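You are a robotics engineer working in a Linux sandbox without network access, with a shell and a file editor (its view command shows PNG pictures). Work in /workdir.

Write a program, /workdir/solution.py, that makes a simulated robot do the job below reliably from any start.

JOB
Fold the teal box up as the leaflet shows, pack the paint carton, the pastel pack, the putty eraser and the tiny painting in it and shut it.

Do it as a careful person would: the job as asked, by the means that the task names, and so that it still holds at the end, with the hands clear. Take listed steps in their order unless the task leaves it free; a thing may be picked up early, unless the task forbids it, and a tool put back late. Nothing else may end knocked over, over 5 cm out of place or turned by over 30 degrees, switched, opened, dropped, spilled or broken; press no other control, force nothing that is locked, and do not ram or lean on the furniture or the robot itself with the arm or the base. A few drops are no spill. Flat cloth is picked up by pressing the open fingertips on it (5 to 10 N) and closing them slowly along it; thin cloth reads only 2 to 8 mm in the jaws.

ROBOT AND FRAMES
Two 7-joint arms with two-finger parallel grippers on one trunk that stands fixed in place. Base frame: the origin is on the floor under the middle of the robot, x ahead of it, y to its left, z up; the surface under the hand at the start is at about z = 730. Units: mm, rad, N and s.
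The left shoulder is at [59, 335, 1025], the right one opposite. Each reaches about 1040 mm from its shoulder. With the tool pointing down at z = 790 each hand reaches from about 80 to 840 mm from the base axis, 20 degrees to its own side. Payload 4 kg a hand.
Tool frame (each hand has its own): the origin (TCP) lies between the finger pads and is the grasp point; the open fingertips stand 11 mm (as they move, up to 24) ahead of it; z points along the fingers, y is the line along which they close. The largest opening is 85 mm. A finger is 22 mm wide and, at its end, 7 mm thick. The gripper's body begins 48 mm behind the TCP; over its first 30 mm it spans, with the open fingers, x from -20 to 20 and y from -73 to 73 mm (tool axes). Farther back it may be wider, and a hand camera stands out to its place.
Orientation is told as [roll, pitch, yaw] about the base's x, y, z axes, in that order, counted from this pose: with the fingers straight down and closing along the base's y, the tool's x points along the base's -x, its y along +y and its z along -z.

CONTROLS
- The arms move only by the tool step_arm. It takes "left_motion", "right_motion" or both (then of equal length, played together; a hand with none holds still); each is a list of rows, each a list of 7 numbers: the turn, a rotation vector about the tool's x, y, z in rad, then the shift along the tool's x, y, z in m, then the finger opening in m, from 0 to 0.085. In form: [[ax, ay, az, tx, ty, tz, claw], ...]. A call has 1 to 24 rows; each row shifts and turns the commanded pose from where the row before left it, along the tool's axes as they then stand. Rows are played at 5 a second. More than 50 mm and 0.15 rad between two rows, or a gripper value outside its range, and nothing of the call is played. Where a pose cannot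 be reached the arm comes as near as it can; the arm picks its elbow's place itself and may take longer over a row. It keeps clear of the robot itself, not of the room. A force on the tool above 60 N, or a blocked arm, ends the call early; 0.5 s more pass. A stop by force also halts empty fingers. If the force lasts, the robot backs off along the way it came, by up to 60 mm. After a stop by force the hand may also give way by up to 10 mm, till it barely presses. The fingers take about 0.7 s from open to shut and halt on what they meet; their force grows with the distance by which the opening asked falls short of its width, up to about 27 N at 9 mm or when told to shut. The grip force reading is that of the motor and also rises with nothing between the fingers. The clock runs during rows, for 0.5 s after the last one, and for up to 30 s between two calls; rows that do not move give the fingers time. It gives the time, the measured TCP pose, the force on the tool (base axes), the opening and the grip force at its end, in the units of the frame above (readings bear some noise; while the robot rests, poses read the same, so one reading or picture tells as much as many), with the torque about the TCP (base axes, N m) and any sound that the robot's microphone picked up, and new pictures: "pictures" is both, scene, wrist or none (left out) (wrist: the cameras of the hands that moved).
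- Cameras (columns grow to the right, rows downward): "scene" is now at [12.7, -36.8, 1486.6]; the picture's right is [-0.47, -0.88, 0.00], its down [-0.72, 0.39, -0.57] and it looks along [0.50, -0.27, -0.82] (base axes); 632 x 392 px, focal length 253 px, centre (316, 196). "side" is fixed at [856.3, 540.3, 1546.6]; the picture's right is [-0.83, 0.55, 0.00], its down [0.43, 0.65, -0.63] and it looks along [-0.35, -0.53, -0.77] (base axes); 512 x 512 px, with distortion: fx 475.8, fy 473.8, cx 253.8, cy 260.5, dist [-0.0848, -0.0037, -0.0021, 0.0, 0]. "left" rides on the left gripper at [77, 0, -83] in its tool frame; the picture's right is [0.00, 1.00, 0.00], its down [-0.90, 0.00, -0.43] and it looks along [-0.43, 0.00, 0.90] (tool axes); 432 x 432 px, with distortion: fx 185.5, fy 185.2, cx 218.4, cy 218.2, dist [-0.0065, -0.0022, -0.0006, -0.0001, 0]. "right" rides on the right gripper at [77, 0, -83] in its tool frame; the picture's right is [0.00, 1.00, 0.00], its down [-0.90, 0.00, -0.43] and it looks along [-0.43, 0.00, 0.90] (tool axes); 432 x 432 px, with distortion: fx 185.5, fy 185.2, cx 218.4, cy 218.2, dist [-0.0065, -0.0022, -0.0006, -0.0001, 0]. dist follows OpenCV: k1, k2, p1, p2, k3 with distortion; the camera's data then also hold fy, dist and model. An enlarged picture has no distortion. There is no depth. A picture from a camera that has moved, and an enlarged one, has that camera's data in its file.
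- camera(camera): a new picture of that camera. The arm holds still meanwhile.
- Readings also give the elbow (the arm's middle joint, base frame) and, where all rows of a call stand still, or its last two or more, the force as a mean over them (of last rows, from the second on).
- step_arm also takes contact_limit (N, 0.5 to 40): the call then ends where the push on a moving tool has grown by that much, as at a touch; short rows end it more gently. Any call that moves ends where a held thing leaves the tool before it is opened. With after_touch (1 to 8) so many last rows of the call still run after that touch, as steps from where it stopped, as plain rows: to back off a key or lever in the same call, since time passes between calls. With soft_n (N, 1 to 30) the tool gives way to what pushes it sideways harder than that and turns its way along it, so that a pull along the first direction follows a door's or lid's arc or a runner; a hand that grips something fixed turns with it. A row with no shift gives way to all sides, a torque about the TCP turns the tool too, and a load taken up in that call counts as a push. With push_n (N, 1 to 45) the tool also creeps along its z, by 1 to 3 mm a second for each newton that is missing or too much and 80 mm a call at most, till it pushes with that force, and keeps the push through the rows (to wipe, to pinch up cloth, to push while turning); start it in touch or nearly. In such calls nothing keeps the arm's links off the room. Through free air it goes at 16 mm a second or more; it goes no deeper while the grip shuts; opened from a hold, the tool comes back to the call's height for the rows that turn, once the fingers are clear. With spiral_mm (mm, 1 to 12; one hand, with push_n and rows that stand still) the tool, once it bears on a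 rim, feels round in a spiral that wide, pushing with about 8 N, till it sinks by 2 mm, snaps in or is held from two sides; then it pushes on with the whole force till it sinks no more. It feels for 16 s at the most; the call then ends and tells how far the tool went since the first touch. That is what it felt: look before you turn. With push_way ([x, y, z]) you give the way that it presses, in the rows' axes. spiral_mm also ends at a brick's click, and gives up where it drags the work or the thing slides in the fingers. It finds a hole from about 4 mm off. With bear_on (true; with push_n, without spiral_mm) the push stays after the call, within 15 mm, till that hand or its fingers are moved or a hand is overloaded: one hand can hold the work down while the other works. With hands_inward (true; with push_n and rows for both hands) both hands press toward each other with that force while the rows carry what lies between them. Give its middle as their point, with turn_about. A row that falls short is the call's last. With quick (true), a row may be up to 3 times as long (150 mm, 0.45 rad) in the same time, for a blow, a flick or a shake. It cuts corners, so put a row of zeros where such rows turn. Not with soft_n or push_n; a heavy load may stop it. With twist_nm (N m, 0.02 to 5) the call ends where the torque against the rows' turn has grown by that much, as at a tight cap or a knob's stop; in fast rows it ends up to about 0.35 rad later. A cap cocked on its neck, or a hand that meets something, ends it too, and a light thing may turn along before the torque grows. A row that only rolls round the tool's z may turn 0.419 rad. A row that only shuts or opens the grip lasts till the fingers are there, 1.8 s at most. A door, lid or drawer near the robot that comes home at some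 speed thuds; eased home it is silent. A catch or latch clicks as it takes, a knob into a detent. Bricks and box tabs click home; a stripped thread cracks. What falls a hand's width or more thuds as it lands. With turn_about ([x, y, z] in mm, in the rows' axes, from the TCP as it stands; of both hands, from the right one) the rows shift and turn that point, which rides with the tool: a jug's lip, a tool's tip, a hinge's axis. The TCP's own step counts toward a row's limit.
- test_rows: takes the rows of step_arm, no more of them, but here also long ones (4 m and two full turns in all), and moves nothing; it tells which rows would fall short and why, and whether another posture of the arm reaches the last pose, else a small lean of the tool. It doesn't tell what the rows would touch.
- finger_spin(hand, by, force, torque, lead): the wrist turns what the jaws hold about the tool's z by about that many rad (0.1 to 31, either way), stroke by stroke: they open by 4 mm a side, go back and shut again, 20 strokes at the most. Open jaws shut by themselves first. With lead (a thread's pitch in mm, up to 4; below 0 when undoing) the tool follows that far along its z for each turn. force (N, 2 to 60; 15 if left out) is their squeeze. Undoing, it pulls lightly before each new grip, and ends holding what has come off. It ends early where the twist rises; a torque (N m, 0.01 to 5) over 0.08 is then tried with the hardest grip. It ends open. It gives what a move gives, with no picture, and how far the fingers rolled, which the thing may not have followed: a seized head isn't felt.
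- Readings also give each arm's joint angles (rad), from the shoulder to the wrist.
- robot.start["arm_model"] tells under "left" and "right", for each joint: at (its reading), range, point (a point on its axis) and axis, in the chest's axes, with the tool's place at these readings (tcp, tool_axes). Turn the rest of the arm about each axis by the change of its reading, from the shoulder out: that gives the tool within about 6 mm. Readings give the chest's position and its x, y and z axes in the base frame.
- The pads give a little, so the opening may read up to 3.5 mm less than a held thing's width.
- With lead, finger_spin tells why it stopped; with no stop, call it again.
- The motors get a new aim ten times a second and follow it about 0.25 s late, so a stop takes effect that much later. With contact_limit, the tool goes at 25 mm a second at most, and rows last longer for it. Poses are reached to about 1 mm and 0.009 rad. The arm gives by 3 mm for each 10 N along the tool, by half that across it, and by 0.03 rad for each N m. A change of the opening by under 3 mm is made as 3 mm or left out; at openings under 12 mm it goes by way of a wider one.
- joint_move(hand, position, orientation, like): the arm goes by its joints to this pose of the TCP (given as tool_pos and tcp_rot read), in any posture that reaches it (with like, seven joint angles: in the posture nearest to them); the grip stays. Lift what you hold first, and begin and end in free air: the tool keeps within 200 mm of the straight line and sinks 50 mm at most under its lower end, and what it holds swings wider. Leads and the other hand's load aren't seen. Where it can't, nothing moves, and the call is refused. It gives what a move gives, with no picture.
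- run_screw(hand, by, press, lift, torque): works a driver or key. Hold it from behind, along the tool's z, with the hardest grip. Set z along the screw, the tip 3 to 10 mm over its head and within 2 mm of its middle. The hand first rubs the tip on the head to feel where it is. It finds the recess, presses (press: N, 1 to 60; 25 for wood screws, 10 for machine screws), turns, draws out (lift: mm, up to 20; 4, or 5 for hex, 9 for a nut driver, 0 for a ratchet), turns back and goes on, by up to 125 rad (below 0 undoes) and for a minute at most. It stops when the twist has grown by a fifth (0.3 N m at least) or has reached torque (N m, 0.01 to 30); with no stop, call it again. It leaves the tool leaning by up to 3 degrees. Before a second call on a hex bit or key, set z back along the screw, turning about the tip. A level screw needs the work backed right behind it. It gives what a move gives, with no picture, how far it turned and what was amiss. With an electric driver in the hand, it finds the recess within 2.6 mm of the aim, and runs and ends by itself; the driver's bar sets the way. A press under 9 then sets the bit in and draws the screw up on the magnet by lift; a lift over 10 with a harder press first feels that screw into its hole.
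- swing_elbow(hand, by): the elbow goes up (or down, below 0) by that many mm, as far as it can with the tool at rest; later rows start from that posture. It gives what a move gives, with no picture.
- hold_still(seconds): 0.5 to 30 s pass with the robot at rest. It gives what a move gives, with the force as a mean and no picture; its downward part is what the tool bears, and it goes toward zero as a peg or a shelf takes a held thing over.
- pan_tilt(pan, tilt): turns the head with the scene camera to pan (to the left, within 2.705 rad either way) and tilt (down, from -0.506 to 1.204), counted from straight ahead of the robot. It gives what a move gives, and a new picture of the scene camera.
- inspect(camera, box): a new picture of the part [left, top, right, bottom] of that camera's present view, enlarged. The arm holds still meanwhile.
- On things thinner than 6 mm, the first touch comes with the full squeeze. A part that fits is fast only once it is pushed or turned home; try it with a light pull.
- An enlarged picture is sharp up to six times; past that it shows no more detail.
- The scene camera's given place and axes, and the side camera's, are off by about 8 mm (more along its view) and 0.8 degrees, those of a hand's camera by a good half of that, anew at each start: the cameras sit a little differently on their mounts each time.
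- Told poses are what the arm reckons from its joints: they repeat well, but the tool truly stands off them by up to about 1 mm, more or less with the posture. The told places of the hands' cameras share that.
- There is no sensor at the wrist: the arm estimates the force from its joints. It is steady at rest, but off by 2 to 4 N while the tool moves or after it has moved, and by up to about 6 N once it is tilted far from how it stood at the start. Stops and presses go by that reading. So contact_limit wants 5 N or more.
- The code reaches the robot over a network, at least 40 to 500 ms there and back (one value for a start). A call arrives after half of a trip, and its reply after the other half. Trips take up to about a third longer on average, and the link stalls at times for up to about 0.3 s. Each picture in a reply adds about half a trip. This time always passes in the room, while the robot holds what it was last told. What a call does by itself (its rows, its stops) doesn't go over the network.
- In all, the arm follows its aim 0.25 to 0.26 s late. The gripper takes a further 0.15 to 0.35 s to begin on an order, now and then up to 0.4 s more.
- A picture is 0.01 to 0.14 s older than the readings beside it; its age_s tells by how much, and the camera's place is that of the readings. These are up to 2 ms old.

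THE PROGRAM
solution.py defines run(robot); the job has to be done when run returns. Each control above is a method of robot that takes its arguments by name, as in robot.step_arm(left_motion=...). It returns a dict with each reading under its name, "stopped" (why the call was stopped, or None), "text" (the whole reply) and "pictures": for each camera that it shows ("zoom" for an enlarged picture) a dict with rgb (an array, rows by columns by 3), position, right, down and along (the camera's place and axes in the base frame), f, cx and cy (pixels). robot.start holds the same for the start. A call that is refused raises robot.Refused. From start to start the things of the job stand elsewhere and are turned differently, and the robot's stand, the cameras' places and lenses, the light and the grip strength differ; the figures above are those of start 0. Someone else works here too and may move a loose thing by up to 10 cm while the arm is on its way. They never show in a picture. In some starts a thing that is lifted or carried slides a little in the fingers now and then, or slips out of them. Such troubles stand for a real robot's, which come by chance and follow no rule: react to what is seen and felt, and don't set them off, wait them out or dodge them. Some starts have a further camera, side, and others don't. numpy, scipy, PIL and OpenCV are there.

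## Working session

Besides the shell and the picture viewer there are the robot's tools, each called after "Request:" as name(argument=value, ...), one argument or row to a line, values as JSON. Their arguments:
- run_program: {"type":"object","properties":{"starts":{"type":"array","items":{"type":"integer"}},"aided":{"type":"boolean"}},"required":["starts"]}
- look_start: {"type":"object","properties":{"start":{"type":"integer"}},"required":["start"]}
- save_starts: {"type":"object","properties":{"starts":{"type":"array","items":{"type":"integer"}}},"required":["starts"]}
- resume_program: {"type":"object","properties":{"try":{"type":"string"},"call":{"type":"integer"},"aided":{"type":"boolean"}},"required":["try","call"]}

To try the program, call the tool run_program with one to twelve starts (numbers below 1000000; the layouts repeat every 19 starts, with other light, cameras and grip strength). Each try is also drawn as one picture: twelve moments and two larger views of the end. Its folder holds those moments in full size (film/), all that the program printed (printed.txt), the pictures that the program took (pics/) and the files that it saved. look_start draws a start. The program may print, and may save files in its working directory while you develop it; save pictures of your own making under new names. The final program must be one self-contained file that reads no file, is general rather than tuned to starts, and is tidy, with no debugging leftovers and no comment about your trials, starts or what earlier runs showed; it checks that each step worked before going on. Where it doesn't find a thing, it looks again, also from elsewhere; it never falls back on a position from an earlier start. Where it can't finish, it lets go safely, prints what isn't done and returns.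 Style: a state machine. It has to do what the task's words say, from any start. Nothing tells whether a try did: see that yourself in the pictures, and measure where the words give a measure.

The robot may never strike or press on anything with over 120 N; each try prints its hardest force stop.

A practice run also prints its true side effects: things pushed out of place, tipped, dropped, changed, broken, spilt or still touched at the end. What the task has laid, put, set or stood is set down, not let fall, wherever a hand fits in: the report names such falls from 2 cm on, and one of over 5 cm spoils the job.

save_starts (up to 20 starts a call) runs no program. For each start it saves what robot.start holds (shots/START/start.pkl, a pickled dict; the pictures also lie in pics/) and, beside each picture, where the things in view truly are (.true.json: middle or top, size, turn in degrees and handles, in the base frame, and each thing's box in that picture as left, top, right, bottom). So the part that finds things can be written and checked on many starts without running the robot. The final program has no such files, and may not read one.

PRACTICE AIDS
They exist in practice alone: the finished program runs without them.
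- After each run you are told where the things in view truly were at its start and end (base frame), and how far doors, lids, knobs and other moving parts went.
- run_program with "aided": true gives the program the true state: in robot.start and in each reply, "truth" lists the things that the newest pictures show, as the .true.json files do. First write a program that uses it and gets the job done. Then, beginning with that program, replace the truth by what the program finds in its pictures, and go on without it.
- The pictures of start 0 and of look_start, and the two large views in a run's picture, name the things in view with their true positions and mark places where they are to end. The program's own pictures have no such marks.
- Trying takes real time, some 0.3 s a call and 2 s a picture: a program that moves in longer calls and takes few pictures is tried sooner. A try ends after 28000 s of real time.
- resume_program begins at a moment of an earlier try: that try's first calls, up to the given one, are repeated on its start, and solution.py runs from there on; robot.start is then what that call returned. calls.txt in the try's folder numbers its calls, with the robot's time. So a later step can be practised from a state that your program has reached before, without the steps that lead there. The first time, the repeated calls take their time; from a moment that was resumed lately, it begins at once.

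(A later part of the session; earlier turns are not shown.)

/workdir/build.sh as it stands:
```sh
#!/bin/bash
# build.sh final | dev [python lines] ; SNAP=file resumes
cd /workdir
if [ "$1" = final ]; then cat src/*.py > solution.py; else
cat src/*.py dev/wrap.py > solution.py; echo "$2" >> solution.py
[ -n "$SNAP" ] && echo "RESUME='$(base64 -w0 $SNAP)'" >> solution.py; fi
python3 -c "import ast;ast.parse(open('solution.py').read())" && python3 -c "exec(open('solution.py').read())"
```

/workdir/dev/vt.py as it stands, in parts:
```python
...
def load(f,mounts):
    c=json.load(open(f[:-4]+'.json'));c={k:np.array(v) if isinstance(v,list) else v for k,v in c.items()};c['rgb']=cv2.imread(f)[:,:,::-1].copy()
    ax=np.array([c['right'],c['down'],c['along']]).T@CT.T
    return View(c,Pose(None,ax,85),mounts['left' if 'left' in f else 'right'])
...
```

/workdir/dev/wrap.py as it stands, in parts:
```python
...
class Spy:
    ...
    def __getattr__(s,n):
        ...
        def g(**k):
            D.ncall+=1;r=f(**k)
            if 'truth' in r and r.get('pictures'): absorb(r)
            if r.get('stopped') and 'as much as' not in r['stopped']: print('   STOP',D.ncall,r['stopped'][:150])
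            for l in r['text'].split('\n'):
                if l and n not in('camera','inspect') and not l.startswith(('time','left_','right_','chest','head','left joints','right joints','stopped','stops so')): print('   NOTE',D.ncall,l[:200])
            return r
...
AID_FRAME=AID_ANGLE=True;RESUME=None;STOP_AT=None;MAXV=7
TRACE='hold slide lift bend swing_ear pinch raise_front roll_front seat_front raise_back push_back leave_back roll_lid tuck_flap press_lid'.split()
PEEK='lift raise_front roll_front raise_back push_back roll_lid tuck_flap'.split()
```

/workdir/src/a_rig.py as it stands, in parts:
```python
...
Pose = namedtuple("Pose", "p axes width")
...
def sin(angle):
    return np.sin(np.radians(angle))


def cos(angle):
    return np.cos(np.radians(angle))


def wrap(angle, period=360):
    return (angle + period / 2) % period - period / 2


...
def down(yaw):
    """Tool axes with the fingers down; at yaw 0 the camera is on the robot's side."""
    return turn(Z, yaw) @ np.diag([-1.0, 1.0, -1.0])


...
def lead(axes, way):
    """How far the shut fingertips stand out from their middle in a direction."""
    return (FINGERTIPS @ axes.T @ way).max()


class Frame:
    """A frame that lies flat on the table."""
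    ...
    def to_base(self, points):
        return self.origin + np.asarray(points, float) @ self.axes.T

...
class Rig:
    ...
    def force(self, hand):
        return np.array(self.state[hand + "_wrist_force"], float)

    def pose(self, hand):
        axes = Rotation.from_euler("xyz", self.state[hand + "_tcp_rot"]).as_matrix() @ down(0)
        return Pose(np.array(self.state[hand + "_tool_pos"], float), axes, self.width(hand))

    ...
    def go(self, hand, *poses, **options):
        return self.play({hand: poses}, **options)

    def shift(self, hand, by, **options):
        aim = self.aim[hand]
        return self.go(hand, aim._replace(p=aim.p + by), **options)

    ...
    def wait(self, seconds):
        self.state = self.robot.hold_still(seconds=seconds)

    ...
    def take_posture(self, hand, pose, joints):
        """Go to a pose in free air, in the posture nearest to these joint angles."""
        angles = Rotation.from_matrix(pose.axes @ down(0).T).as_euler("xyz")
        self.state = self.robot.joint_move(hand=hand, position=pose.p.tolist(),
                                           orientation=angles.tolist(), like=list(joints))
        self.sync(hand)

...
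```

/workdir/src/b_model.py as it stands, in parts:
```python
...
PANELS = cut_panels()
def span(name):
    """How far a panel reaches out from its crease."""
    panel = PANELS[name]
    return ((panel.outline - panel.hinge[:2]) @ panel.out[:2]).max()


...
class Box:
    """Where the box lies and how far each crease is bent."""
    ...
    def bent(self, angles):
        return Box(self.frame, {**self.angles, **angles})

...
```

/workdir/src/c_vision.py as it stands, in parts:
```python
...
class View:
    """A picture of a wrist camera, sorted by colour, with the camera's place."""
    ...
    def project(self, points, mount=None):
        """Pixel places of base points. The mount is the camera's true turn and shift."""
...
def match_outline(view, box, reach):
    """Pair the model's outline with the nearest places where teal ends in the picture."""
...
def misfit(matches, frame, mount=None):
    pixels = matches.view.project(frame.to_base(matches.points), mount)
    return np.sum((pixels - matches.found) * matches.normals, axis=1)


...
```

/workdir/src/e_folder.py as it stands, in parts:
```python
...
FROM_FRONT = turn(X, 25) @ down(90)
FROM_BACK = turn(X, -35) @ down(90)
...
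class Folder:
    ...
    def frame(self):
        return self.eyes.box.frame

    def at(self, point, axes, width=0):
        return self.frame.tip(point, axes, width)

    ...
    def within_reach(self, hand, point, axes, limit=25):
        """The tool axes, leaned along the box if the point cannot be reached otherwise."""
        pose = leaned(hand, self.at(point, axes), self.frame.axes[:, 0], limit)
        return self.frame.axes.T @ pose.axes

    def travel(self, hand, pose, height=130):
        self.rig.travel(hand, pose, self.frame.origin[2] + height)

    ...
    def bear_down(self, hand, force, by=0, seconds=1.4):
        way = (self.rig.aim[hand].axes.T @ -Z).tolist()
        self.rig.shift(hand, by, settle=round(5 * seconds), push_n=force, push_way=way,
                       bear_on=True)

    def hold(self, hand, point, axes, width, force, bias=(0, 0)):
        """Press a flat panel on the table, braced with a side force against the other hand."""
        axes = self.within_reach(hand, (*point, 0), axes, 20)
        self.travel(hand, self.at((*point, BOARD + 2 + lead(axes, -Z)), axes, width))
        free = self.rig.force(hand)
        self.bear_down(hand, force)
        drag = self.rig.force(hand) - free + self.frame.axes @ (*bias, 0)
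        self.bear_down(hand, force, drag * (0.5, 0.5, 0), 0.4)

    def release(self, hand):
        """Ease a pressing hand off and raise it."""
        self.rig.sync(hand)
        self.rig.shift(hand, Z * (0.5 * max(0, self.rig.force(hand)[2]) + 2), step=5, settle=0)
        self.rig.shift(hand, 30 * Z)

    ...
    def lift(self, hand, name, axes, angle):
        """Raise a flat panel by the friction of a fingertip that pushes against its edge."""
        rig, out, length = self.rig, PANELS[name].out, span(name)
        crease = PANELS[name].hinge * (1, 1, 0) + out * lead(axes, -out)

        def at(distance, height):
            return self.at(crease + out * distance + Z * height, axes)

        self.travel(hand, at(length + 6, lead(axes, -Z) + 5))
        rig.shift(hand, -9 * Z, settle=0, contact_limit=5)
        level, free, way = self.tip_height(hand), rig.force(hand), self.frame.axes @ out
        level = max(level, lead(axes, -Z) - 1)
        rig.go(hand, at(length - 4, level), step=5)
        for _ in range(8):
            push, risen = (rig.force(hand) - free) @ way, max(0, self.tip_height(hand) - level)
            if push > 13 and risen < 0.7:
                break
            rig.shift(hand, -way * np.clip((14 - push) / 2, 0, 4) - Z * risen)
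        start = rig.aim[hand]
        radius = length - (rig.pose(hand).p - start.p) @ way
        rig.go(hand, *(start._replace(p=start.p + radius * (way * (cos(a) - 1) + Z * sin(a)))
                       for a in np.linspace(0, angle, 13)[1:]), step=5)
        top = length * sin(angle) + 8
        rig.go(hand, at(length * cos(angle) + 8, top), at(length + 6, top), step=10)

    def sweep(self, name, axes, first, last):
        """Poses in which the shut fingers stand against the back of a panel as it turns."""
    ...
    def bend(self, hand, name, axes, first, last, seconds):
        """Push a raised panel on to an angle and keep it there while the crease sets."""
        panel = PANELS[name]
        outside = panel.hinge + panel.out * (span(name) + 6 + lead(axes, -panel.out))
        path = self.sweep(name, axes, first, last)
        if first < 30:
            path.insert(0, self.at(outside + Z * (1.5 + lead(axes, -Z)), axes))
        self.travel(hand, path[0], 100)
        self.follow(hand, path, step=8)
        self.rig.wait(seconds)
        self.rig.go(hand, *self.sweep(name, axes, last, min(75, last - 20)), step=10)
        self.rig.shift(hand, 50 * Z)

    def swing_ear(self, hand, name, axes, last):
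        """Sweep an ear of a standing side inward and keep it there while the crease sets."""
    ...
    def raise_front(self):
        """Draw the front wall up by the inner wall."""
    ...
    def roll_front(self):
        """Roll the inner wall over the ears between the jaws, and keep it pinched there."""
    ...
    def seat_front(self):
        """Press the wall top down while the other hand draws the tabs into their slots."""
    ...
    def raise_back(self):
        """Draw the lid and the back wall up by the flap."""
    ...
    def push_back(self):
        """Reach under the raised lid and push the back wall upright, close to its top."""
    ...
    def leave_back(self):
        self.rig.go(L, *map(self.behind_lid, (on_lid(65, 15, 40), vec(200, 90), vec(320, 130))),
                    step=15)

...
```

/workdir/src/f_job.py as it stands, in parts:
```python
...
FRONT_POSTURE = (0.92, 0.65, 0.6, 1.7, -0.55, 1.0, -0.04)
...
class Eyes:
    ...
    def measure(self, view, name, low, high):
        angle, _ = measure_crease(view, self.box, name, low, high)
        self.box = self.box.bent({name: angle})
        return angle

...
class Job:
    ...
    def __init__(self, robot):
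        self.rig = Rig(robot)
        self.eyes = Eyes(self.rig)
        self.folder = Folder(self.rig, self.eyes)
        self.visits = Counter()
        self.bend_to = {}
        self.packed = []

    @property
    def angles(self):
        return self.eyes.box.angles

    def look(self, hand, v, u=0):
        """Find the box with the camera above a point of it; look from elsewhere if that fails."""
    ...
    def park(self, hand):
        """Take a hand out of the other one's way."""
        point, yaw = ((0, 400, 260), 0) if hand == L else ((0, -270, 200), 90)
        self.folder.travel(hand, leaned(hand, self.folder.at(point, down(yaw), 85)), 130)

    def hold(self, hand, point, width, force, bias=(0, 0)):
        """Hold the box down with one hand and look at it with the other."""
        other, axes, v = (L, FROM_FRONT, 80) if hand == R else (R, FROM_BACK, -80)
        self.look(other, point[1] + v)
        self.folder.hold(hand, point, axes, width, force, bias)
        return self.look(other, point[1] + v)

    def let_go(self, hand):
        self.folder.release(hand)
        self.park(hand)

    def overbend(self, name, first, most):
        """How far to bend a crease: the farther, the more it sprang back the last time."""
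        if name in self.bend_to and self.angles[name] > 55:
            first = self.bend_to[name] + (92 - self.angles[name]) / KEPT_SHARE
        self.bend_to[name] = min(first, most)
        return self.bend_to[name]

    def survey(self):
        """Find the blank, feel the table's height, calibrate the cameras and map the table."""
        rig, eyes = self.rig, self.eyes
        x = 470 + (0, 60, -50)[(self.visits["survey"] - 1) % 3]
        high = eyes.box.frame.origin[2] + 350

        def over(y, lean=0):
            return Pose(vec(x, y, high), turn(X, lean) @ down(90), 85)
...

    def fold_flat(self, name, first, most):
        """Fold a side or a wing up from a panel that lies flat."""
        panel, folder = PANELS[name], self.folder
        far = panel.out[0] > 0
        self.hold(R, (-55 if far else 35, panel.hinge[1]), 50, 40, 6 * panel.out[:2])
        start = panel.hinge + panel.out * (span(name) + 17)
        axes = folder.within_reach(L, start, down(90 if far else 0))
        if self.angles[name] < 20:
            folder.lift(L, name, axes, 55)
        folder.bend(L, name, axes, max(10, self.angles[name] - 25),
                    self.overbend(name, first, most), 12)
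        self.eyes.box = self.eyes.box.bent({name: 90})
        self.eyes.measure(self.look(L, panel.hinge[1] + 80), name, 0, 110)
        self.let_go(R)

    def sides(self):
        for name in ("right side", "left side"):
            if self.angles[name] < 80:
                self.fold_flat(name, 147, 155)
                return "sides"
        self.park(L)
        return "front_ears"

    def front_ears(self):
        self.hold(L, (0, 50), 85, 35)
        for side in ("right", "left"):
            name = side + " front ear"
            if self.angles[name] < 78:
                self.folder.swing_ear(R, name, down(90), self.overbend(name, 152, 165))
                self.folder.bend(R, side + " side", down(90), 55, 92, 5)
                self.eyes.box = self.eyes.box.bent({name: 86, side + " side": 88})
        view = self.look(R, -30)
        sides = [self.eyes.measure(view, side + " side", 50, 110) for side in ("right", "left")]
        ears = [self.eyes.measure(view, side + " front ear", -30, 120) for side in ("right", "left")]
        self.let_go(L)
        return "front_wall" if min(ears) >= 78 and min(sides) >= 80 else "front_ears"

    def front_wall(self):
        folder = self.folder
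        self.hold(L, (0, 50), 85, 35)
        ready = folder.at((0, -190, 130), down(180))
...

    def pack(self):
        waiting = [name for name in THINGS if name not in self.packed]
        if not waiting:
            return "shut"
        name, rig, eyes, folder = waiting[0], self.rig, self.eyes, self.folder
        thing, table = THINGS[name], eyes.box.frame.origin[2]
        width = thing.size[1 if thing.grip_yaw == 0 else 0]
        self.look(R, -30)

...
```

Request:
resume_program(
  try="040_start38",
  call=66,
  aided=true,
)

```text
start 38: the program ran to its end; ended at 237 s after 53 calls; force stops 0; side effects: set box is still touched; picture: runs/041_start38/film.png
truly, at the start (base frame, mm): teal box middle [501.0, 105.0, 731.0], turned -13.0 degrees; paint carton middle [368.0, -324.0, 740.0], turned 117.0 degrees; teal box inside top [501.0, 107.0, 733.0], turned -13.0 degrees; pastel pack middle [537.0, -263.0, 739.0], turned 101.0 degrees; putty eraser middle [642.0, -262.0, 738.0], turned -108.0 degrees; tiny painting middle [593.0, -140.0, 738.0], turned -158.0 degrees; teal box front wall middle [478.0, 2.0, 731.0], turned to -0.0 degrees (shut 90.0, open 0.0); teal box left side middle [378.0, 132.0, 731.0], turned to 0.0 degrees (shut 90.0, open 0.0); teal box wall top middle [472.0, -25.0, 731.0], turned to -0.0 degrees (shut 90.0, open 0.0); teal box left front ear middle [355.0, 28.0, 731.0], turned to -0.0 degrees (shut 90.0, open 0.0); teal box inner wall middle [466.0, -51.0, 731.0], turned to 0.0 degrees (shut 90.0, open 0.0); teal box back wall middle [524.0, 208.0, 731.0], turned to -0.0 degrees (shut 90.0, open 0.0); teal box right side middle [624.0, 78.0, 731.0], turned to 0.0 degrees (shut 90.0, open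 0.0); teal box left back ear middle [401.0, 235.0, 731.0], turned to 0.0 degrees (shut 90.0, open 0.0); teal box right front ear middle [600.0, -27.0, 731.0], turned to -0.0 degrees (shut 90.0, open 0.0); teal box right back ear middle [646.0, 181.0, 731.0], turned to 0.0 degrees (shut 90.0, open 0.0)
truly, at the end (base frame, mm): teal box middle [480.0, 70.0, 731.0], turned 0.0 degrees; paint carton middle [368.0, -324.0, 740.0], turned 117.0 degrees; teal box inside top [480.0, 72.0, 733.0], turned 0.0 degrees; pastel pack middle [537.0, -263.0, 739.0], turned 101.0 degrees; putty eraser middle [642.0, -262.0, 738.0], turned -108.0 degrees; tiny painting middle [593.0, -140.0, 738.0], turned -158.0 degrees; teal box right side middle [584.0, 70.0, 756.0], turned to 84.7 degrees (shut 90.0, open 0.0); teal box front wall middle [480.0, -36.0, 732.0], turned to 0.1 degrees (shut 90.0, open 0.0); teal box back wall middle [481.0, 176.0, 731.0], turned to 0.1 degrees (shut 90.0, open 0.0); teal box right front ear middle [587.0, -38.0, 755.0], turned to -6.8 degrees (shut 90.0, open 0.0); teal box wall top middle [479.0, -63.0, 732.0], turned to -0.0 degrees (shut 90.0, open 0.0); teal box right back ear middle [588.0, 175.0, 755.0], turned to -6.9 degrees (shut 90.0, open 0.0); teal box inner wall middle [479.0, -90.0, 732.0], turned to -0.0 degrees (shut 90.0, open 0.0); teal box left side middle [355.0, 71.0, 732.0], turned to 2.3 degrees (shut 90.0, open 0.0); teal box left front ear middle [354.0, -36.0, 732.0], turned to 0.0 degrees (shut 90.0, open 0.0); teal box left back ear middle [356.0, 176.0, 732.0], turned to 0.1 degrees (shut 90.0, open 0.0)
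truly, parts that move: teal box front wall turns from 90 (shut) to 0 (open) degrees: -0 at the start, -0 to 0.1 on the way, 0.1 at the end; teal box left side turns from 90 (shut) to 0 (open) degrees: 0 at the start, 0 to 17.4 on the way, 2.3 at the end; teal box wall top turns from 90 (shut) to 0 (open) degrees: -0 at the start, -0 to -0 on the way, -0 at the end; teal box left front ear turns from 90 (shut) to 0 (open) degrees: -0 at the start, -0 to -0 on the way, 0 at the end; teal box inner wall turns from 90 (shut) to 0 (open) degrees: 0 at the start, 0 to 0 on the way, -0 at the end; teal box back wall turns from 90 (shut) to 0 (open) degrees: -0 at the start, -0 to 0.1 on the way, 0.1 at the end; teal box right side turns from 90 (shut) to 0 (open) degrees: 0 at the start, 0 to 142.6 on the way, 84.7 at the end; teal box left back ear turns from 90 (shut) to 0 (open) degrees: 0 at the start, 0 to 0.2 on the way, 0.1 at the end
0 | LS=5
           12 #85 l [-158.3    1.     6.1] F[-11.9   0.1  -2.8] w0 el223 | r [35.7  1.1  7.2] F[ 0.4 -0.3 38.4] w55 el-120 | LS=7
           16 #87 l [-157.6    0.8    8.7] F[-11.6  -1.2  -3.3] w0 el226 | r [35.8  1.1  7.2] F[ 1.   1.1 38. ] w55 el-119 | LS=10
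           20 #89 l [-157.     0.8   10.9] F[-12.2  -1.   -3. ] w0 el228 | r [35.9  1.2  7.2] F[ 1.3  1.2 37.7] w55 el-119 | LS=13
           25 #91 l [-155.8    0.9   14.6] F[-13.    0.1  -2.3] w0 el231 | r [36.2  1.2  7.2] F[ 0.8  0.7 38.9] w55 el-119 | LS=17
  track #95 True sh 0.79 at [474.1  69. ] 0.1 moved [2.3 0.2] err [-0.7 -0.6] 0.3 | LS=2
          pre #96 l [-166.    -1.1    5.9] F[-0.6  0.7 -0.6] w0 el214 | r [34.1  0.8  7.1] F[ 0.7  0.8 39.1] w55 el-119 | 
        touch #97 l [-166.    -1.6   -0. ] F[-0.6 -0.3  0.9] w0 el209 | r [34.1  0.8  7.1] F[ 0.8  0.8 39.2] w55 el-119 | 
           in #98 l [-160.     0.1    0.2] F[-6.8 -1.2  1.2] w0 el216 | r [34.1  0.8  7.1] F[ 0.9  0.9 38.9] w55 el-119 | 
         push #99 l [-159.8    0.1    0.3] F[-13.4  -0.2   5.2] w0 el218 | r [34.1  0.9  7.1] F[ 1.2  1.  38.8] w55 el-119 | 
         push #100 l [-159.3    0.5    0.3] F[-18.   -1.5   6.2] w0 el219 | r [34.7  0.9  7.1] F[ 1.4  0.9 37.6] w55 el-119 | 
         push #101 l [-158.3    0.7    0.3] F[-19.2  -0.8   6.9] w0 el220 | r [35.4  1.1  7.1] F[ 2.   0.9 38.6] w56 el-119 | 
         push #102 l [-157.8    0.8    0.3] F[-21.9  -0.3  10.3] w0 el220 | r [35.8  1.2  7. ] F[ 2.8  1.3 38.1] w56 el-119 | 
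            3 #103 l [-157.1    0.8    0.5] F[-19.3  -0.8   4.5] w0 el221 | r [36.5  1.4  7.1] F[ 4.2  1.7 37.8] w56 el-119 | 
            6 #105 l [-156.1    0.9    1.3] F[-17.9  -0.1   0.9] w0 el221 | r [37.   1.4  6.9] F[ 5.4  0.7 38.5] w54 el-120 | 
            9 #107 l [-155.8    0.8    2.6] F[-17.4   0.2   0.5] w0 el223 | r [36.8  1.5  6.7] F[ 4.6  1.9 37.8] w56 el-120 | LS=4
           12 #109 l [-155.1    1.1    4.8] F[-17.2  -0.5   0.4] w0 el225 | r [37.   1.5  6.7] F[ 4.7  2.1 37.6] w56 el-120 | LS=7
           16 #111 l [-154.5    1.3    7.1] F[-17.   -0.3  -0.2] w0 el227 | r [37.3  1.5  6.7] F[ 3.8  1.4 38.7] w56 el-120 | LS=10
           20 #113 l [-154.     1.1    9.3] F[-16.9  -0.7  -0.9] w0 el229 | r [37.5  1.6  6.7] F[ 4.2  1.7 38.4] w56 el-120 | LS=12
           25 #115 l [-152.8    1.5   12.4] F[-17.6  -0.4  -1. ] w0 el231 | r [37.9  1.7  6.8] F[ 4.5  1.8 38.2] w56 el-120 | LS=16
  track #119 True sh 0.80 at [479.3  69.6] -0.1 moved [5.2 0.6] err [-1.1 -0.8] 0.2 | LS=2
```

```bash
cd /workdir; head -16 runs/041_start38/printed.txt | cut -c1-170
```

```text
  track #68 True sh 0.95 at [471.8  68.7] 0.1 moved [ 1.8 -1.5] err [-0.6 -0.3] 0.5 | RS=85 RFEe=-7 RBEe=-7
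        above #69 l [ 55.5  81.6 235.3] F[-0.5 -1.2  0.1] w85 el351 | r [35.4  0.1  9.8] F[0.5 1.1 1.5] w50 el-113 | 
         down #70 l [ 55.   81.2 235.5] F[-0.4 -1.1 -0.1] w85 el351 | r [36.8  0.7  7.2] F[-6.6 -5.7 40.1] w56 el-117 | 
         bias #71 l [ 55.1  81.3 235.4] F[-0.2 -1.3  0. ] w85 el351 | r [34.8  0.8  7.2] F[-0.7 -1.5 39.6] w56 el-119 | 
  track #73 True sh 0.79 at [471.8  68.8] 0.1 moved [0.  0.1] err [-0.8 -0.6] 0.4 | 
          pre #74 l [-166.8    1.1    5.4] F[-0.6  0.8  0.9] w0 el214 | r [34.6  0.7  7.2] F[-1.  -0.9 39.3] w56 el-120 | 
        touch #75 l [-167.6    1.     0.3] F[-0.7  0.3  0.2] w0 el210 | r [34.6  0.7  7.2] F[-1.1 -1.  39.3] w56 el-120 | 
           in #76 l [-160.2    0.6    0.3] F[-7.8  2.4  3.5] w0 el215 | r [34.6  0.8  7.2] F[-1.  -0.9 39.1] w56 el-120 | 
         push #77 l [-160.1    0.6    0.4] F[-13.4   0.8   2.7] w0 el217 | r [34.6  0.8  7.2] F[-0.7 -0.8 38.9] w56 el-120 | 
         push #78 l [-160.     0.6    0.4] F[-15.3   1.2   5.5] w0 el218 | r [34.7  0.8  7.2] F[-0.6 -0.8 38.8] w56 el-120 | 
            3 #79 l [-159.1    0.7    0.3] F[-14.3   0.6   0.7] w0 el218 | r [35.1  1.   7.1] F[-0.1 -0.6 38.6] w55 el-120 | 
            6 #81 l [-159.1    0.7    2.2] F[-12.9  -0.1  -1.4] w0 el220 | r [35.3  1.   7.1] F[-0.  -0.5 38.5] w55 el-120 | LS=2
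            9 #83 l [-158.6    0.8    4.2] F[-12.1  -0.3  -2.5] w0 el222 | r [35.5  1.   7.1] F[ 0.2 -0.4 38.4] w55 el-120 | LS=5
           12 #85 l [-158.3    1.     6.1] F[-11.9   0.1  -2.8] w0 el223 | r [35.7  1.1  7.2] F[ 0.4 -0.3 38.4] w55 el-120 | LS=7
           16 #87 l [-157.6    0.8    8.7] F[-11.6  -1.2  -3.3] w0 el226 | r [35.8  1.1  7.2] F[ 1.   1.1 38. ] w55 el-119 | LS=10
           20 #89 l [-157.     0.8   10.9] F[-12.2  -1.   -3. ] w0 el228 | r [35.9  1.2  7.2] F[ 1.3  1.2 37.7] w55 el-119 | LS=13
```

```bash
cd /workdir; python3 - <<'E'
s=open('src/e_folder.py').read()
s=s.replace('''        drag = self.rig.force(hand) - free + self.frame.axes @ (*bias, 0)
        self.bear_down(hand, force, drag * (0.5, 0.5, 0), 0.4)
''','''        for _ in range(3):
            drag = (self.rig.force(hand) - free + self.frame.axes @ (*bias, 0)) * (1, 1, 0)
            if np.linalg.norm(drag) < 2.5:
                break
            self.bear_down(hand, force, 0.5 * drag, 0.4)
''')
s=s.replace('''            if push > 13 and risen < 0.7:
                break
            rig.shift(hand, -way * np.clip((14 - push) / 2, 0, 4) - Z * risen)
        start = rig.aim[hand]
        radius = length - (rig.pose(hand).p - start.p) @ way
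        rig.go(hand, *(start._replace(p=start.p + radius * (way * (cos(a) - 1) + Z * sin(a)))
                       for a in np.linspace(0, angle, 13)[1:]), step=5)
''','''            if push > 17 and risen < 0.7:
                break
            rig.shift(hand, -way * np.clip((18.5 - push) / 2, 0, 4) - Z * risen)
        start = rig.aim[hand]
        radius = length - (rig.pose(hand).p - start.p) @ way
        rig.go(hand, *(start._replace(p=start.p + radius * (way * (cos(a) - 1) + Z * sin(a)))
                       for a in (2, 4, 6, 9, 12, 16, *np.linspace(20, angle, 12))))
''')
open('src/e_folder.py','w').write(s)
s=open('src/f_job.py').read()
a=s.index('    def hold(self, hand, point, width');b=s.index('    def overbend')
s=s[:a]+'''    def hold(self, hand, point, width, force, bias=(0, 0)):
        """Have one hand hold the box down at a point, and the other see where it then lies."""
        if self.holding != (hand, point):
            self.let_go()
            self.park(hand)
            self.holding = (hand, point)
            self.check()
            self.folder.hold(hand, point, FROM_FRONT if hand == R else FROM_BACK, width, force, bias)
            self.check()

    def let_go(self):
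        if self.holding:
            hand, self.holding = self.holding[0], None
            self.folder.release(hand)
            self.park(hand)

    def check(self, expected=None):
        """Look with the free hand, and measure the creases that are expected at some angle."""
        holder, (_, v) = self.holding
        self.eyes.box = self.eyes.box.bent(expected or {})
        view = self.look(L, v + 80) if holder == R else self.look(R, v - 80)
        for name in expected or {}:
            self.eyes.measure(view, name, -30 if "ear" in name else 0, 115)

'''+s[b:]
s=s.replace("        self.packed = []\n","        self.holding = None\n        self.packed = []\n")
a=s.index('    def fold_flat');b=s.index('    def pack(self)')
s=s[:a]+'''    def fold_flat(self, name, first, most):
        """Raise a side or a wing off the table or, if it is raised, bend it on."""
        panel, folder = PANELS[name], self.folder
        far = panel.out[0] > 0
        self.hold(R, (-55 if far else 35, panel.hinge[1]), 50, 44, 6 * panel.out[:2])
        start = panel.hinge + panel.out * (span(name) + 17)
        axes = folder.within_reach(L, start, down(90 if far else 0))
        if self.angles[name] < 20:
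            folder.lift(L, name, axes, 75)
            self.check({name: 35})
        else:
            folder.bend(L, name, axes, self.angles[name] - 12, self.overbend(name, first, most), 12)
            self.check({name: 90})

    def sides(self):
        for name in ("right side", "left side"):
            if self.angles[name] < 80:
                self.fold_flat(name, 149, 156)
                return "sides"
        return "front_ears"

    def front_ears(self):
        self.hold(L, (0, 50), 85, 40)
        for side, ear in (("right side", "right front ear"), ("left side", "left front ear")):
            if self.angles[ear] < 78:
                self.folder.swing_ear(R, ear, down(90), self.overbend(ear, 152, 165))
                self.check({side: 78, ear: 86})
                return "front_ears"
            if self.angles[side] < 84:
                self.folder.bend(R, side, down(90), 55, self.overbend(side + " again", 93, 110), 5)
                self.check({side: 88})
                return "front_ears"
        return "front_wall"

    def front_wall(self):
        folder = self.folder
        self.hold(L, (0, 50), 85, 40)
        ready = folder.at((0, -190, 130), down(180))
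        folder.travel(R, ready)
        self.rig.take_posture(R, ready, FRONT_POSTURE)
        if self.angles["front wall"] < 20 and self.angles["inner wall"] < 25:
            folder.lift(R, "inner wall", down(180), 95)
            self.check({"inner wall": 48})
            return "front_wall"
        if self.angles["front wall"] < 20:
            folder.raise_front()
            self.eyes.box = self.eyes.box.bent({"inner wall": 53})
            self.check({"front wall": 35})
            return "front_wall"
        folder.roll_front()
        folder.seat_front()
        self.holding = None
        self.park(L)
        self.eyes.box = self.eyes.box.bent({"front wall": 90, "wall top": 90, "inner wall": 90})
        self.eyes.measure(self.look(R, -30), "front wall", 0, 95)
        return "front_wall" if self.angles["front wall"] < 80 else "back_ears"

    def back_ears(self):
        self.hold(R, (0, -25), 85, 40)
        for name in ("right back ear", "left back ear"):
            if self.angles[name] < 75:
                axes = self.folder.within_reach(L, (-130, 115, 14), down(0))
                self.folder.swing_ear(L, name, axes, self.overbend(name, 152, 165))
                self.check({name: 87})
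                return "back_ears"
        return "wings"

    def wings(self):
        for name in ("right wing", "left wing"):
            if self.angles[name] < 86:
                self.fold_flat(name, 158, 168)
                return "wings"
        return "flap"

    def flap(self):
        self.hold(R, (0, 215), 70, 44, (0, 6))
        self.folder.lift(L, "flap", down(0), 90)
        self.check({"flap": 46})
        return "back_wall" if self.angles["flap"] > 30 else "flap"

    def back_wall(self):
        self.hold(R, (0, -25), 85, 30)
        self.folder.raise_back()
        self.folder.push_back()
        self.rig.wait(10)
        self.folder.leave_back()
        self.eyes.box = self.eyes.box.bent({"back wall": 40, "lid": 15})
        self.park(L)
        self.let_go()
        self.eyes.measure(self.look(R, -30), "back wall", 0, 90)
        return "pack" if self.angles["back wall"] > 25 else "back_wall"

'''+s[b:]
open('src/f_job.py','w').write(s)
s=open('src/e_folder.py').read()
s=s.replace('''        panel = PANELS[name]
        outside = panel.hinge + panel.out * (span(name) + 6 + lead(axes, -panel.out))
        path = self.sweep(name, axes, first, last)
        if first < 30:
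            path.insert(0, self.at(outside + Z * (1.5 + lead(axes, -Z)), axes))
        self.travel(hand, path[0], 100)
''','''        path = self.sweep(name, axes, first, last)
        outside = path[0].p + 6 * self.frame.axes @ PANELS[name].out
        self.travel(hand, path[0]._replace(p=outside), 100)
''')
open('src/e_folder.py','w').write(s)
s=open('dev/wrap.py').read()
s=s.replace("PEEK='lift raise_front roll_front","PEEK='roll_front").replace("MAXV=7","MAXV=9").replace("TRACE='hold slide lift bend swing_ear pinch","TRACE='hold pinch")
s=s.replace("""if r.get('stopped') and 'as much as' not in r['stopped']""","""if r.get('stopped') and 'as much as' not in r['stopped'] and 'left the tool' not in r['stopped']""")
open('dev/wrap.py','w').write(s)
E
SNAP=runs/040_start38/snap_0037_sides.bin ./build.sh dev
```

```text
(no output)
```

Request:
resume_program(
  try="040_start38",
  call=37,
  aided=true,
)

```text
start 38: the program ran to its end; ended at 654 s after 259 calls; force stops 0; side effects: set box is still touched; picture: runs/042_start38/film.png
truly, at the start (base frame, mm): teal box middle [501.0, 105.0, 731.0], turned -13.0 degrees; paint carton middle [368.0, -324.0, 740.0], turned 117.0 degrees; teal box inside top [501.0, 107.0, 733.0], turned -13.0 degrees; pastel pack middle [537.0, -263.0, 739.0], turned 101.0 degrees; putty eraser middle [642.0, -262.0, 738.0], turned -108.0 degrees; tiny painting middle [593.0, -140.0, 738.0], turned -158.0 degrees; teal box front wall middle [478.0, 2.0, 731.0], turned to -0.0 degrees (shut 90.0, open 0.0); teal box left side middle [378.0, 132.0, 731.0], turned to 0.0 degrees (shut 90.0, open 0.0); teal box wall top middle [472.0, -25.0, 731.0], turned to -0.0 degrees (shut 90.0, open 0.0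); teal box left front ear middle [355.0, 28.0, 731.0], turned to -0.0 degrees (shut 90.0, open 0.0); teal box inner wall middle [466.0, -51.0, 731.0], turned to 0.0 degrees (shut 90.0, open 0.0); teal box back wall middle [524.0, 208.0, 731.0], turned to -0.0 degrees (shut 90.0, open 0.0); teal box right side middle [624.0, 78.0, 731.0], turned to 0.0 degrees (shut 90.0, open 0.0); teal box left back ear middle [401.0, 235.0, 731.0], turned to 0.0 degrees (shut 90.0, open 0.0); teal box right front ear middle [600.0, -27.0, 731.0], turned to -0.0 degrees (shut 90.0, open 0.0); teal box right back ear middle [646.0, 181.0, 731.0], turned to 0.0 degrees (shut 90.0, open 0.0)
truly, at the end (base frame, mm): teal box middle [468.0, 68.0, 731.0], turned -1.0 degrees; paint carton middle [368.0, -324.0, 740.0], turned 117.0 degrees; teal box inside top [468.0, 70.0, 733.0], turned -1.0 degrees; pastel pack middle [537.0, -263.0, 739.0], turned 101.0 degrees; putty eraser middle [642.0, -262.0, 738.0], turned -108.0 degrees; tiny painting middle [593.0, -140.0, 738.0], turned -158.0 degrees; teal box back wall middle [470.0, 174.0, 732.0], turned to 0.4 degrees (shut 90.0, open 0.0); teal box left side middle [367.0, 70.0, 756.0], turned to 90.7 degrees (shut 90.0, open 0.0); teal box right side middle [571.0, 66.0, 756.0], turned to 86.0 degrees (shut 90.0, open 0.0); teal box left back ear middle [356.0, 173.0, 755.0], turned to -26.6 degrees (shut 90.0, open 0.0); teal box right back ear middle [577.0, 171.0, 755.0], turned to -9.7 degrees (shut 90.0, open 0.0); teal box left front ear middle [394.0, -12.0, 755.0], turned to 84.2 degrees (shut 90.0, open 0.0); teal box lid middle [472.0, 274.0, 732.0], turned to -0.5 degrees (shut 90.0, open 0.0); teal box right front ear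 middle [541.0, -14.0, 758.0], turned to 84.5 degrees (shut 90.0, open 0.0); teal box front wall middle [466.0, -38.0, 732.0], turned to 0.4 degrees (shut 90.0, open 0.0); teal box wall top middle [465.0, -65.0, 732.0], turned to 0.4 degrees (shut 90.0, open 0.0)
truly, parts that move: teal box front wall turns from 90 (shut) to 0 (open) degrees: -0 at the start, -0.2 to 5.7 on the way, 0.4 at the end; teal box left side turns from 90 (shut) to 0 (open) degrees: 0 at the start, 0 to 152.3 on the way, 90.7 at the end; teal box wall top turns from 90 (shut) to 0 (open) degrees: -0 at the start, -1.7 to 10.5 on the way, 0.4 at the end; teal box left front ear turns from 90 (shut) to 0 (open) degrees: -0 at the start, -50.9 to 142.4 on the way, 84.2 at the end; teal box inner wall turns from 90 (shut) to 0 (open) degrees: 0 at the start, 0 to 125.3 on the way, 68.6 at the end; teal box back wall turns from 90 (shut) to 0 (open) degrees: -0 at the start, -0 to 0.4 on the way, 0.4 at the end; teal box right side turns from 90 (shut) to 0 (open) degrees: 0 at the start, 0 to 144.4 on the way, 86 at the end; teal box left back ear turns from 90 (shut) to 0 (open) degrees: 0 at the start, -50.8 to 0.2 on the way, -26.6 at the end
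=-27
  measure left side 90 true 90.8
== sides #98 t250
== front_ears #98 t250
  track #105 True sh 0.87 at [465.4  65.2] -0.3 moved [-5.1 -3.4] err [ 0.3 -1.2] 0.5 | 
         hold #108 l [-1.7 50.1  8.8] F[-1.  -2.2 39.3] w86 el475 | r [-53.2 -27.6 234.2] F[ 2.   0.2 -0.5] w85 el-154 | 
  track #110 True sh 0.75 at [465.5  64.7] -0.3 moved [ 0.1 -0.5] err [ 0.4 -1.7] 0.5 | 
  track #119 True sh 0.73 at [466.   64.9] -0.3 moved [0.4 0.1] err [ 0.4 -1.5] 0.6 | RS=77 RFEe=85
  measure right side 76 true 77.1
  measure right front ear 85 true 84.8
== front_ears #119 t310
  track #128 True sh 0.61 at [465.8  64.9] -0.4 moved [-0.1  0. ] err [ 0.2 -1.7] 0.5 | RS=86
  measure right side 86 true 86.3
== front_ears #128 t334
  track #137 True sh 0.65 at [465.9  65.2] -0.5 moved [0.1 0.3] err [ 0.4 -1.4] 0.4 | LS=82 LFEe=84
  measure left side 80 true 82.1
  measure left front ear 87 true 84.5
== front_ears #137 t367
  track #146 True sh 0.62 at [466.   65.2] -0.5 moved [ 0. -0.] err [-0.2 -1.5] 0.2 | LS=91
  measure left side 92 true 91.2
== front_ears #146 t391
== front_wall #146 t391
  track #160 True sh 0.69 at [466.6  66.5] -0.5 moved [0.6 1.3] err [ 0.1 -2.1] 0.5 | 
  measure inner wall 45 true -0.0
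== front_wall #160 t416
  track #177 True sh 0.50 at [467.2  71.5] -0.4 moved [0.5 5. ] err [0.3 2.9] 0.3 | 
  measure inner wall 58 true -0.0
== front_wall #177 t445
  track #194 True sh 0.49 at [466.9  75.4] -0.5 moved [0.  6.8] err [0.  6.8] 0.3 | 
  measure inner wall 61 true -0.0
== front_wall #194 t476
  track #211 True sh 0.47 at [467.3  75.9] -0.5 moved [0.4 7.3] err [0.  7.5] 0.3 | 
  measure inner wall 62 true -0.0
== front_wall #211 t505
  track #228 True sh 0.48 at [467.6  76.5] -0.5 moved [0.3 8.1] err [0.1 8.1] 0.4 | 
  measure inner wall 64 true -0.0
== front_wall #228 t535
  track #245 True sh 0.48 at [467.5  76.4] -0.5 moved [-0.  8.] err [-0.   8.2] 0.6 | 
  measure inner wall 64 true -0.0
== front_wall #245 t564
  track #262 True sh 0.47 at [467.9  77. ] -0.6 moved [0.3 8.8] err [0.1 8.8] 0.5 | 
  measure inner wall 65 true -0.0
== front_wall #262 t594
  track #279 True sh 0.45 at [468.   76.9] -0.7 moved [0.2 8.7] err [0.2 8.9] 0.4 | 
  measure inner wall 64 true -0.0
== front_wall #279 t624
  track #296 True sh 0.47 at [467.9  76.9] -0.6 moved [0.1 8.9] err [0.1 8.7] 0.5 | 
  measure inner wall 64 true -0.0
== front_wall #296 t653
END front_wall #296 t653 FW=0 LS=91 WT=0 LFEe=84 IW=-0 BW=0 RS=86 LBEe=-27 RFEe=84 RBEe=-10 LWg=0 F=0 L=-0 RWg=0
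```

```bash
cd /workdir; head -24 runs/042_start38/printed.txt | cut -c1-170; cat >> dev/vt.py <<'E'
def logged(run):
    out=[]
    for d in pickle.load(open(f'/workdir/runs/{run}/views.pkl','rb')):
        c=dict(d['cam']);c['rgb']=cv2.imdecode(c['rgb'],1);d['view']=View(c,Pose(*d['tool']),d['mount'])
        x,y,z,yaw=d['est'];d['box']=Box(Frame(x,y,yaw,z),d['angles'])
        if d['true']: x,y,z,yaw=d['true'];d['tbox']=Box(Frame(x,y,yaw,z),d['tang'])
        out.append(d)
    return out
def drawm(v,box,S=2):
    im=cv2.resize(v.camera['rgb'][:,:,::-1],None,fx=S,fy=S,interpolation=cv2.INTER_CUBIC);m=match_outline(v,box,3)
    for p,e in zip(v.project(box.frame.to_base(m.points)),misfit(m,box.frame)): cv2.circle(im,tuple(int(x) for x in ((p+.5)*S-.5)*16),14,(255,0,255) if abs(e)<1.2 else (0,0,255),-1,cv2.LINE_AA,4)
    return im
E
cat > /tmp/t2.py <<'E'
exec(open('/workdir/dev/vt.py').read())
V={d['call']:d for d in logged('042_start38')};print(list(V))
ims=[drawm(V[c]['view'],V[c]['box']) for c in (98,160)]
cv2.imwrite('/tmp/o.png',np.hstack(ims))
E
python3 /tmp/t2.py
```

```text
== sides #37 t99
  track #40 True sh 0.96 at [470.   69.5] -0.1 moved [-0.2  0.1] err [-0.7 -0.2] 0.3 | 
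         hold #43 l [ 56.9  79.5 235.2] F[-1.5  0.9  1.4] w85 el352 | r [-54.3   0.4   7.1] F[-4.2 -1.1 43. ] w55 el-119 | 
  track #45 True sh 0.82 at [469.9  69.5] -0.2 moved [-0.1  0.1] err [-0.7 -0.3] 0.3 | 
  track #57 True sh 0.82 at [469.3  70.1] 0.1 moved [-0.5  0.6] err [-0.9 -0.5] 0.2 | RS=30
  measure right side 26 true 30.4
== sides #57 t139
  track #66 True sh 0.63 at [469.5  70.2] 0.0 moved [0.2 0.1] err [-0.9 -0.4] 0.3 | RS=86 RFEe=-10 RBEe=-10
  measure right side 85 true 86.0
== sides #66 t174
  track #73 True sh 0.94 at [469.4  69. ] 0.1 moved [-0.1 -1.2] err [-0.5 -0.3] 0.2 | 
         hold #78 l [ 56.1  81.1 236.1] F[-1.6 -0.6  0.1] w85 el351 | r [32.9 -0.5  6.9] F[ 6.1  3.9 42.6] w56 el-128 | 
  track #80 True sh 0.79 at [469.9  69.3] 0.1 moved [0.4 0.2] err [-0.5 -0.4] 0.4 | 
  track #89 True sh 0.79 at [470.9  68.9] 0.1 moved [ 1.  -0.4] err [ 0.3 -0.7] 0.5 | LS=38
  measure left side 32 true 38.2
== sides #89 t219
  track #98 True sh 0.69 at [470.6  68.6] 0.1 moved [-0.3 -0.2] err [-0.8 -0.8] 0.4 | LS=91 LFEe=-27 LBEe=-27
  measure left side 90 true 90.8
== sides #98 t250
== front_ears #98 t250
  track #105 True sh 0.87 at [465.4  65.2] -0.3 moved [-5.1 -3.4] err [ 0.3 -1.2] 0.5 | 
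         hold #108 l [-1.7 50.1  8.8] F[-1.  -2.2 39.3] w86 el475 | r [-53.2 -27.6 234.2] F[ 2.   0.2 -0.5] w85 el-154 | 
  track #110 True sh 0.75 at [465.5  64.7] -0.3 moved [ 0.1 -0.5] err [ 0.4 -1.7] 0.5 | 
  track #119 True sh 0.73 at [466.   64.9] -0.3 moved [0.4 0.1] err [ 0.4 -1.5] 0.6 | RS=77 RFEe=85
[40, 45, 57, 66, 73, 80, 89, 98, 105, 110, 119, 128, 137, 146, 160, 177, 194, 211, 228, 245, 262, 279, 296]
```

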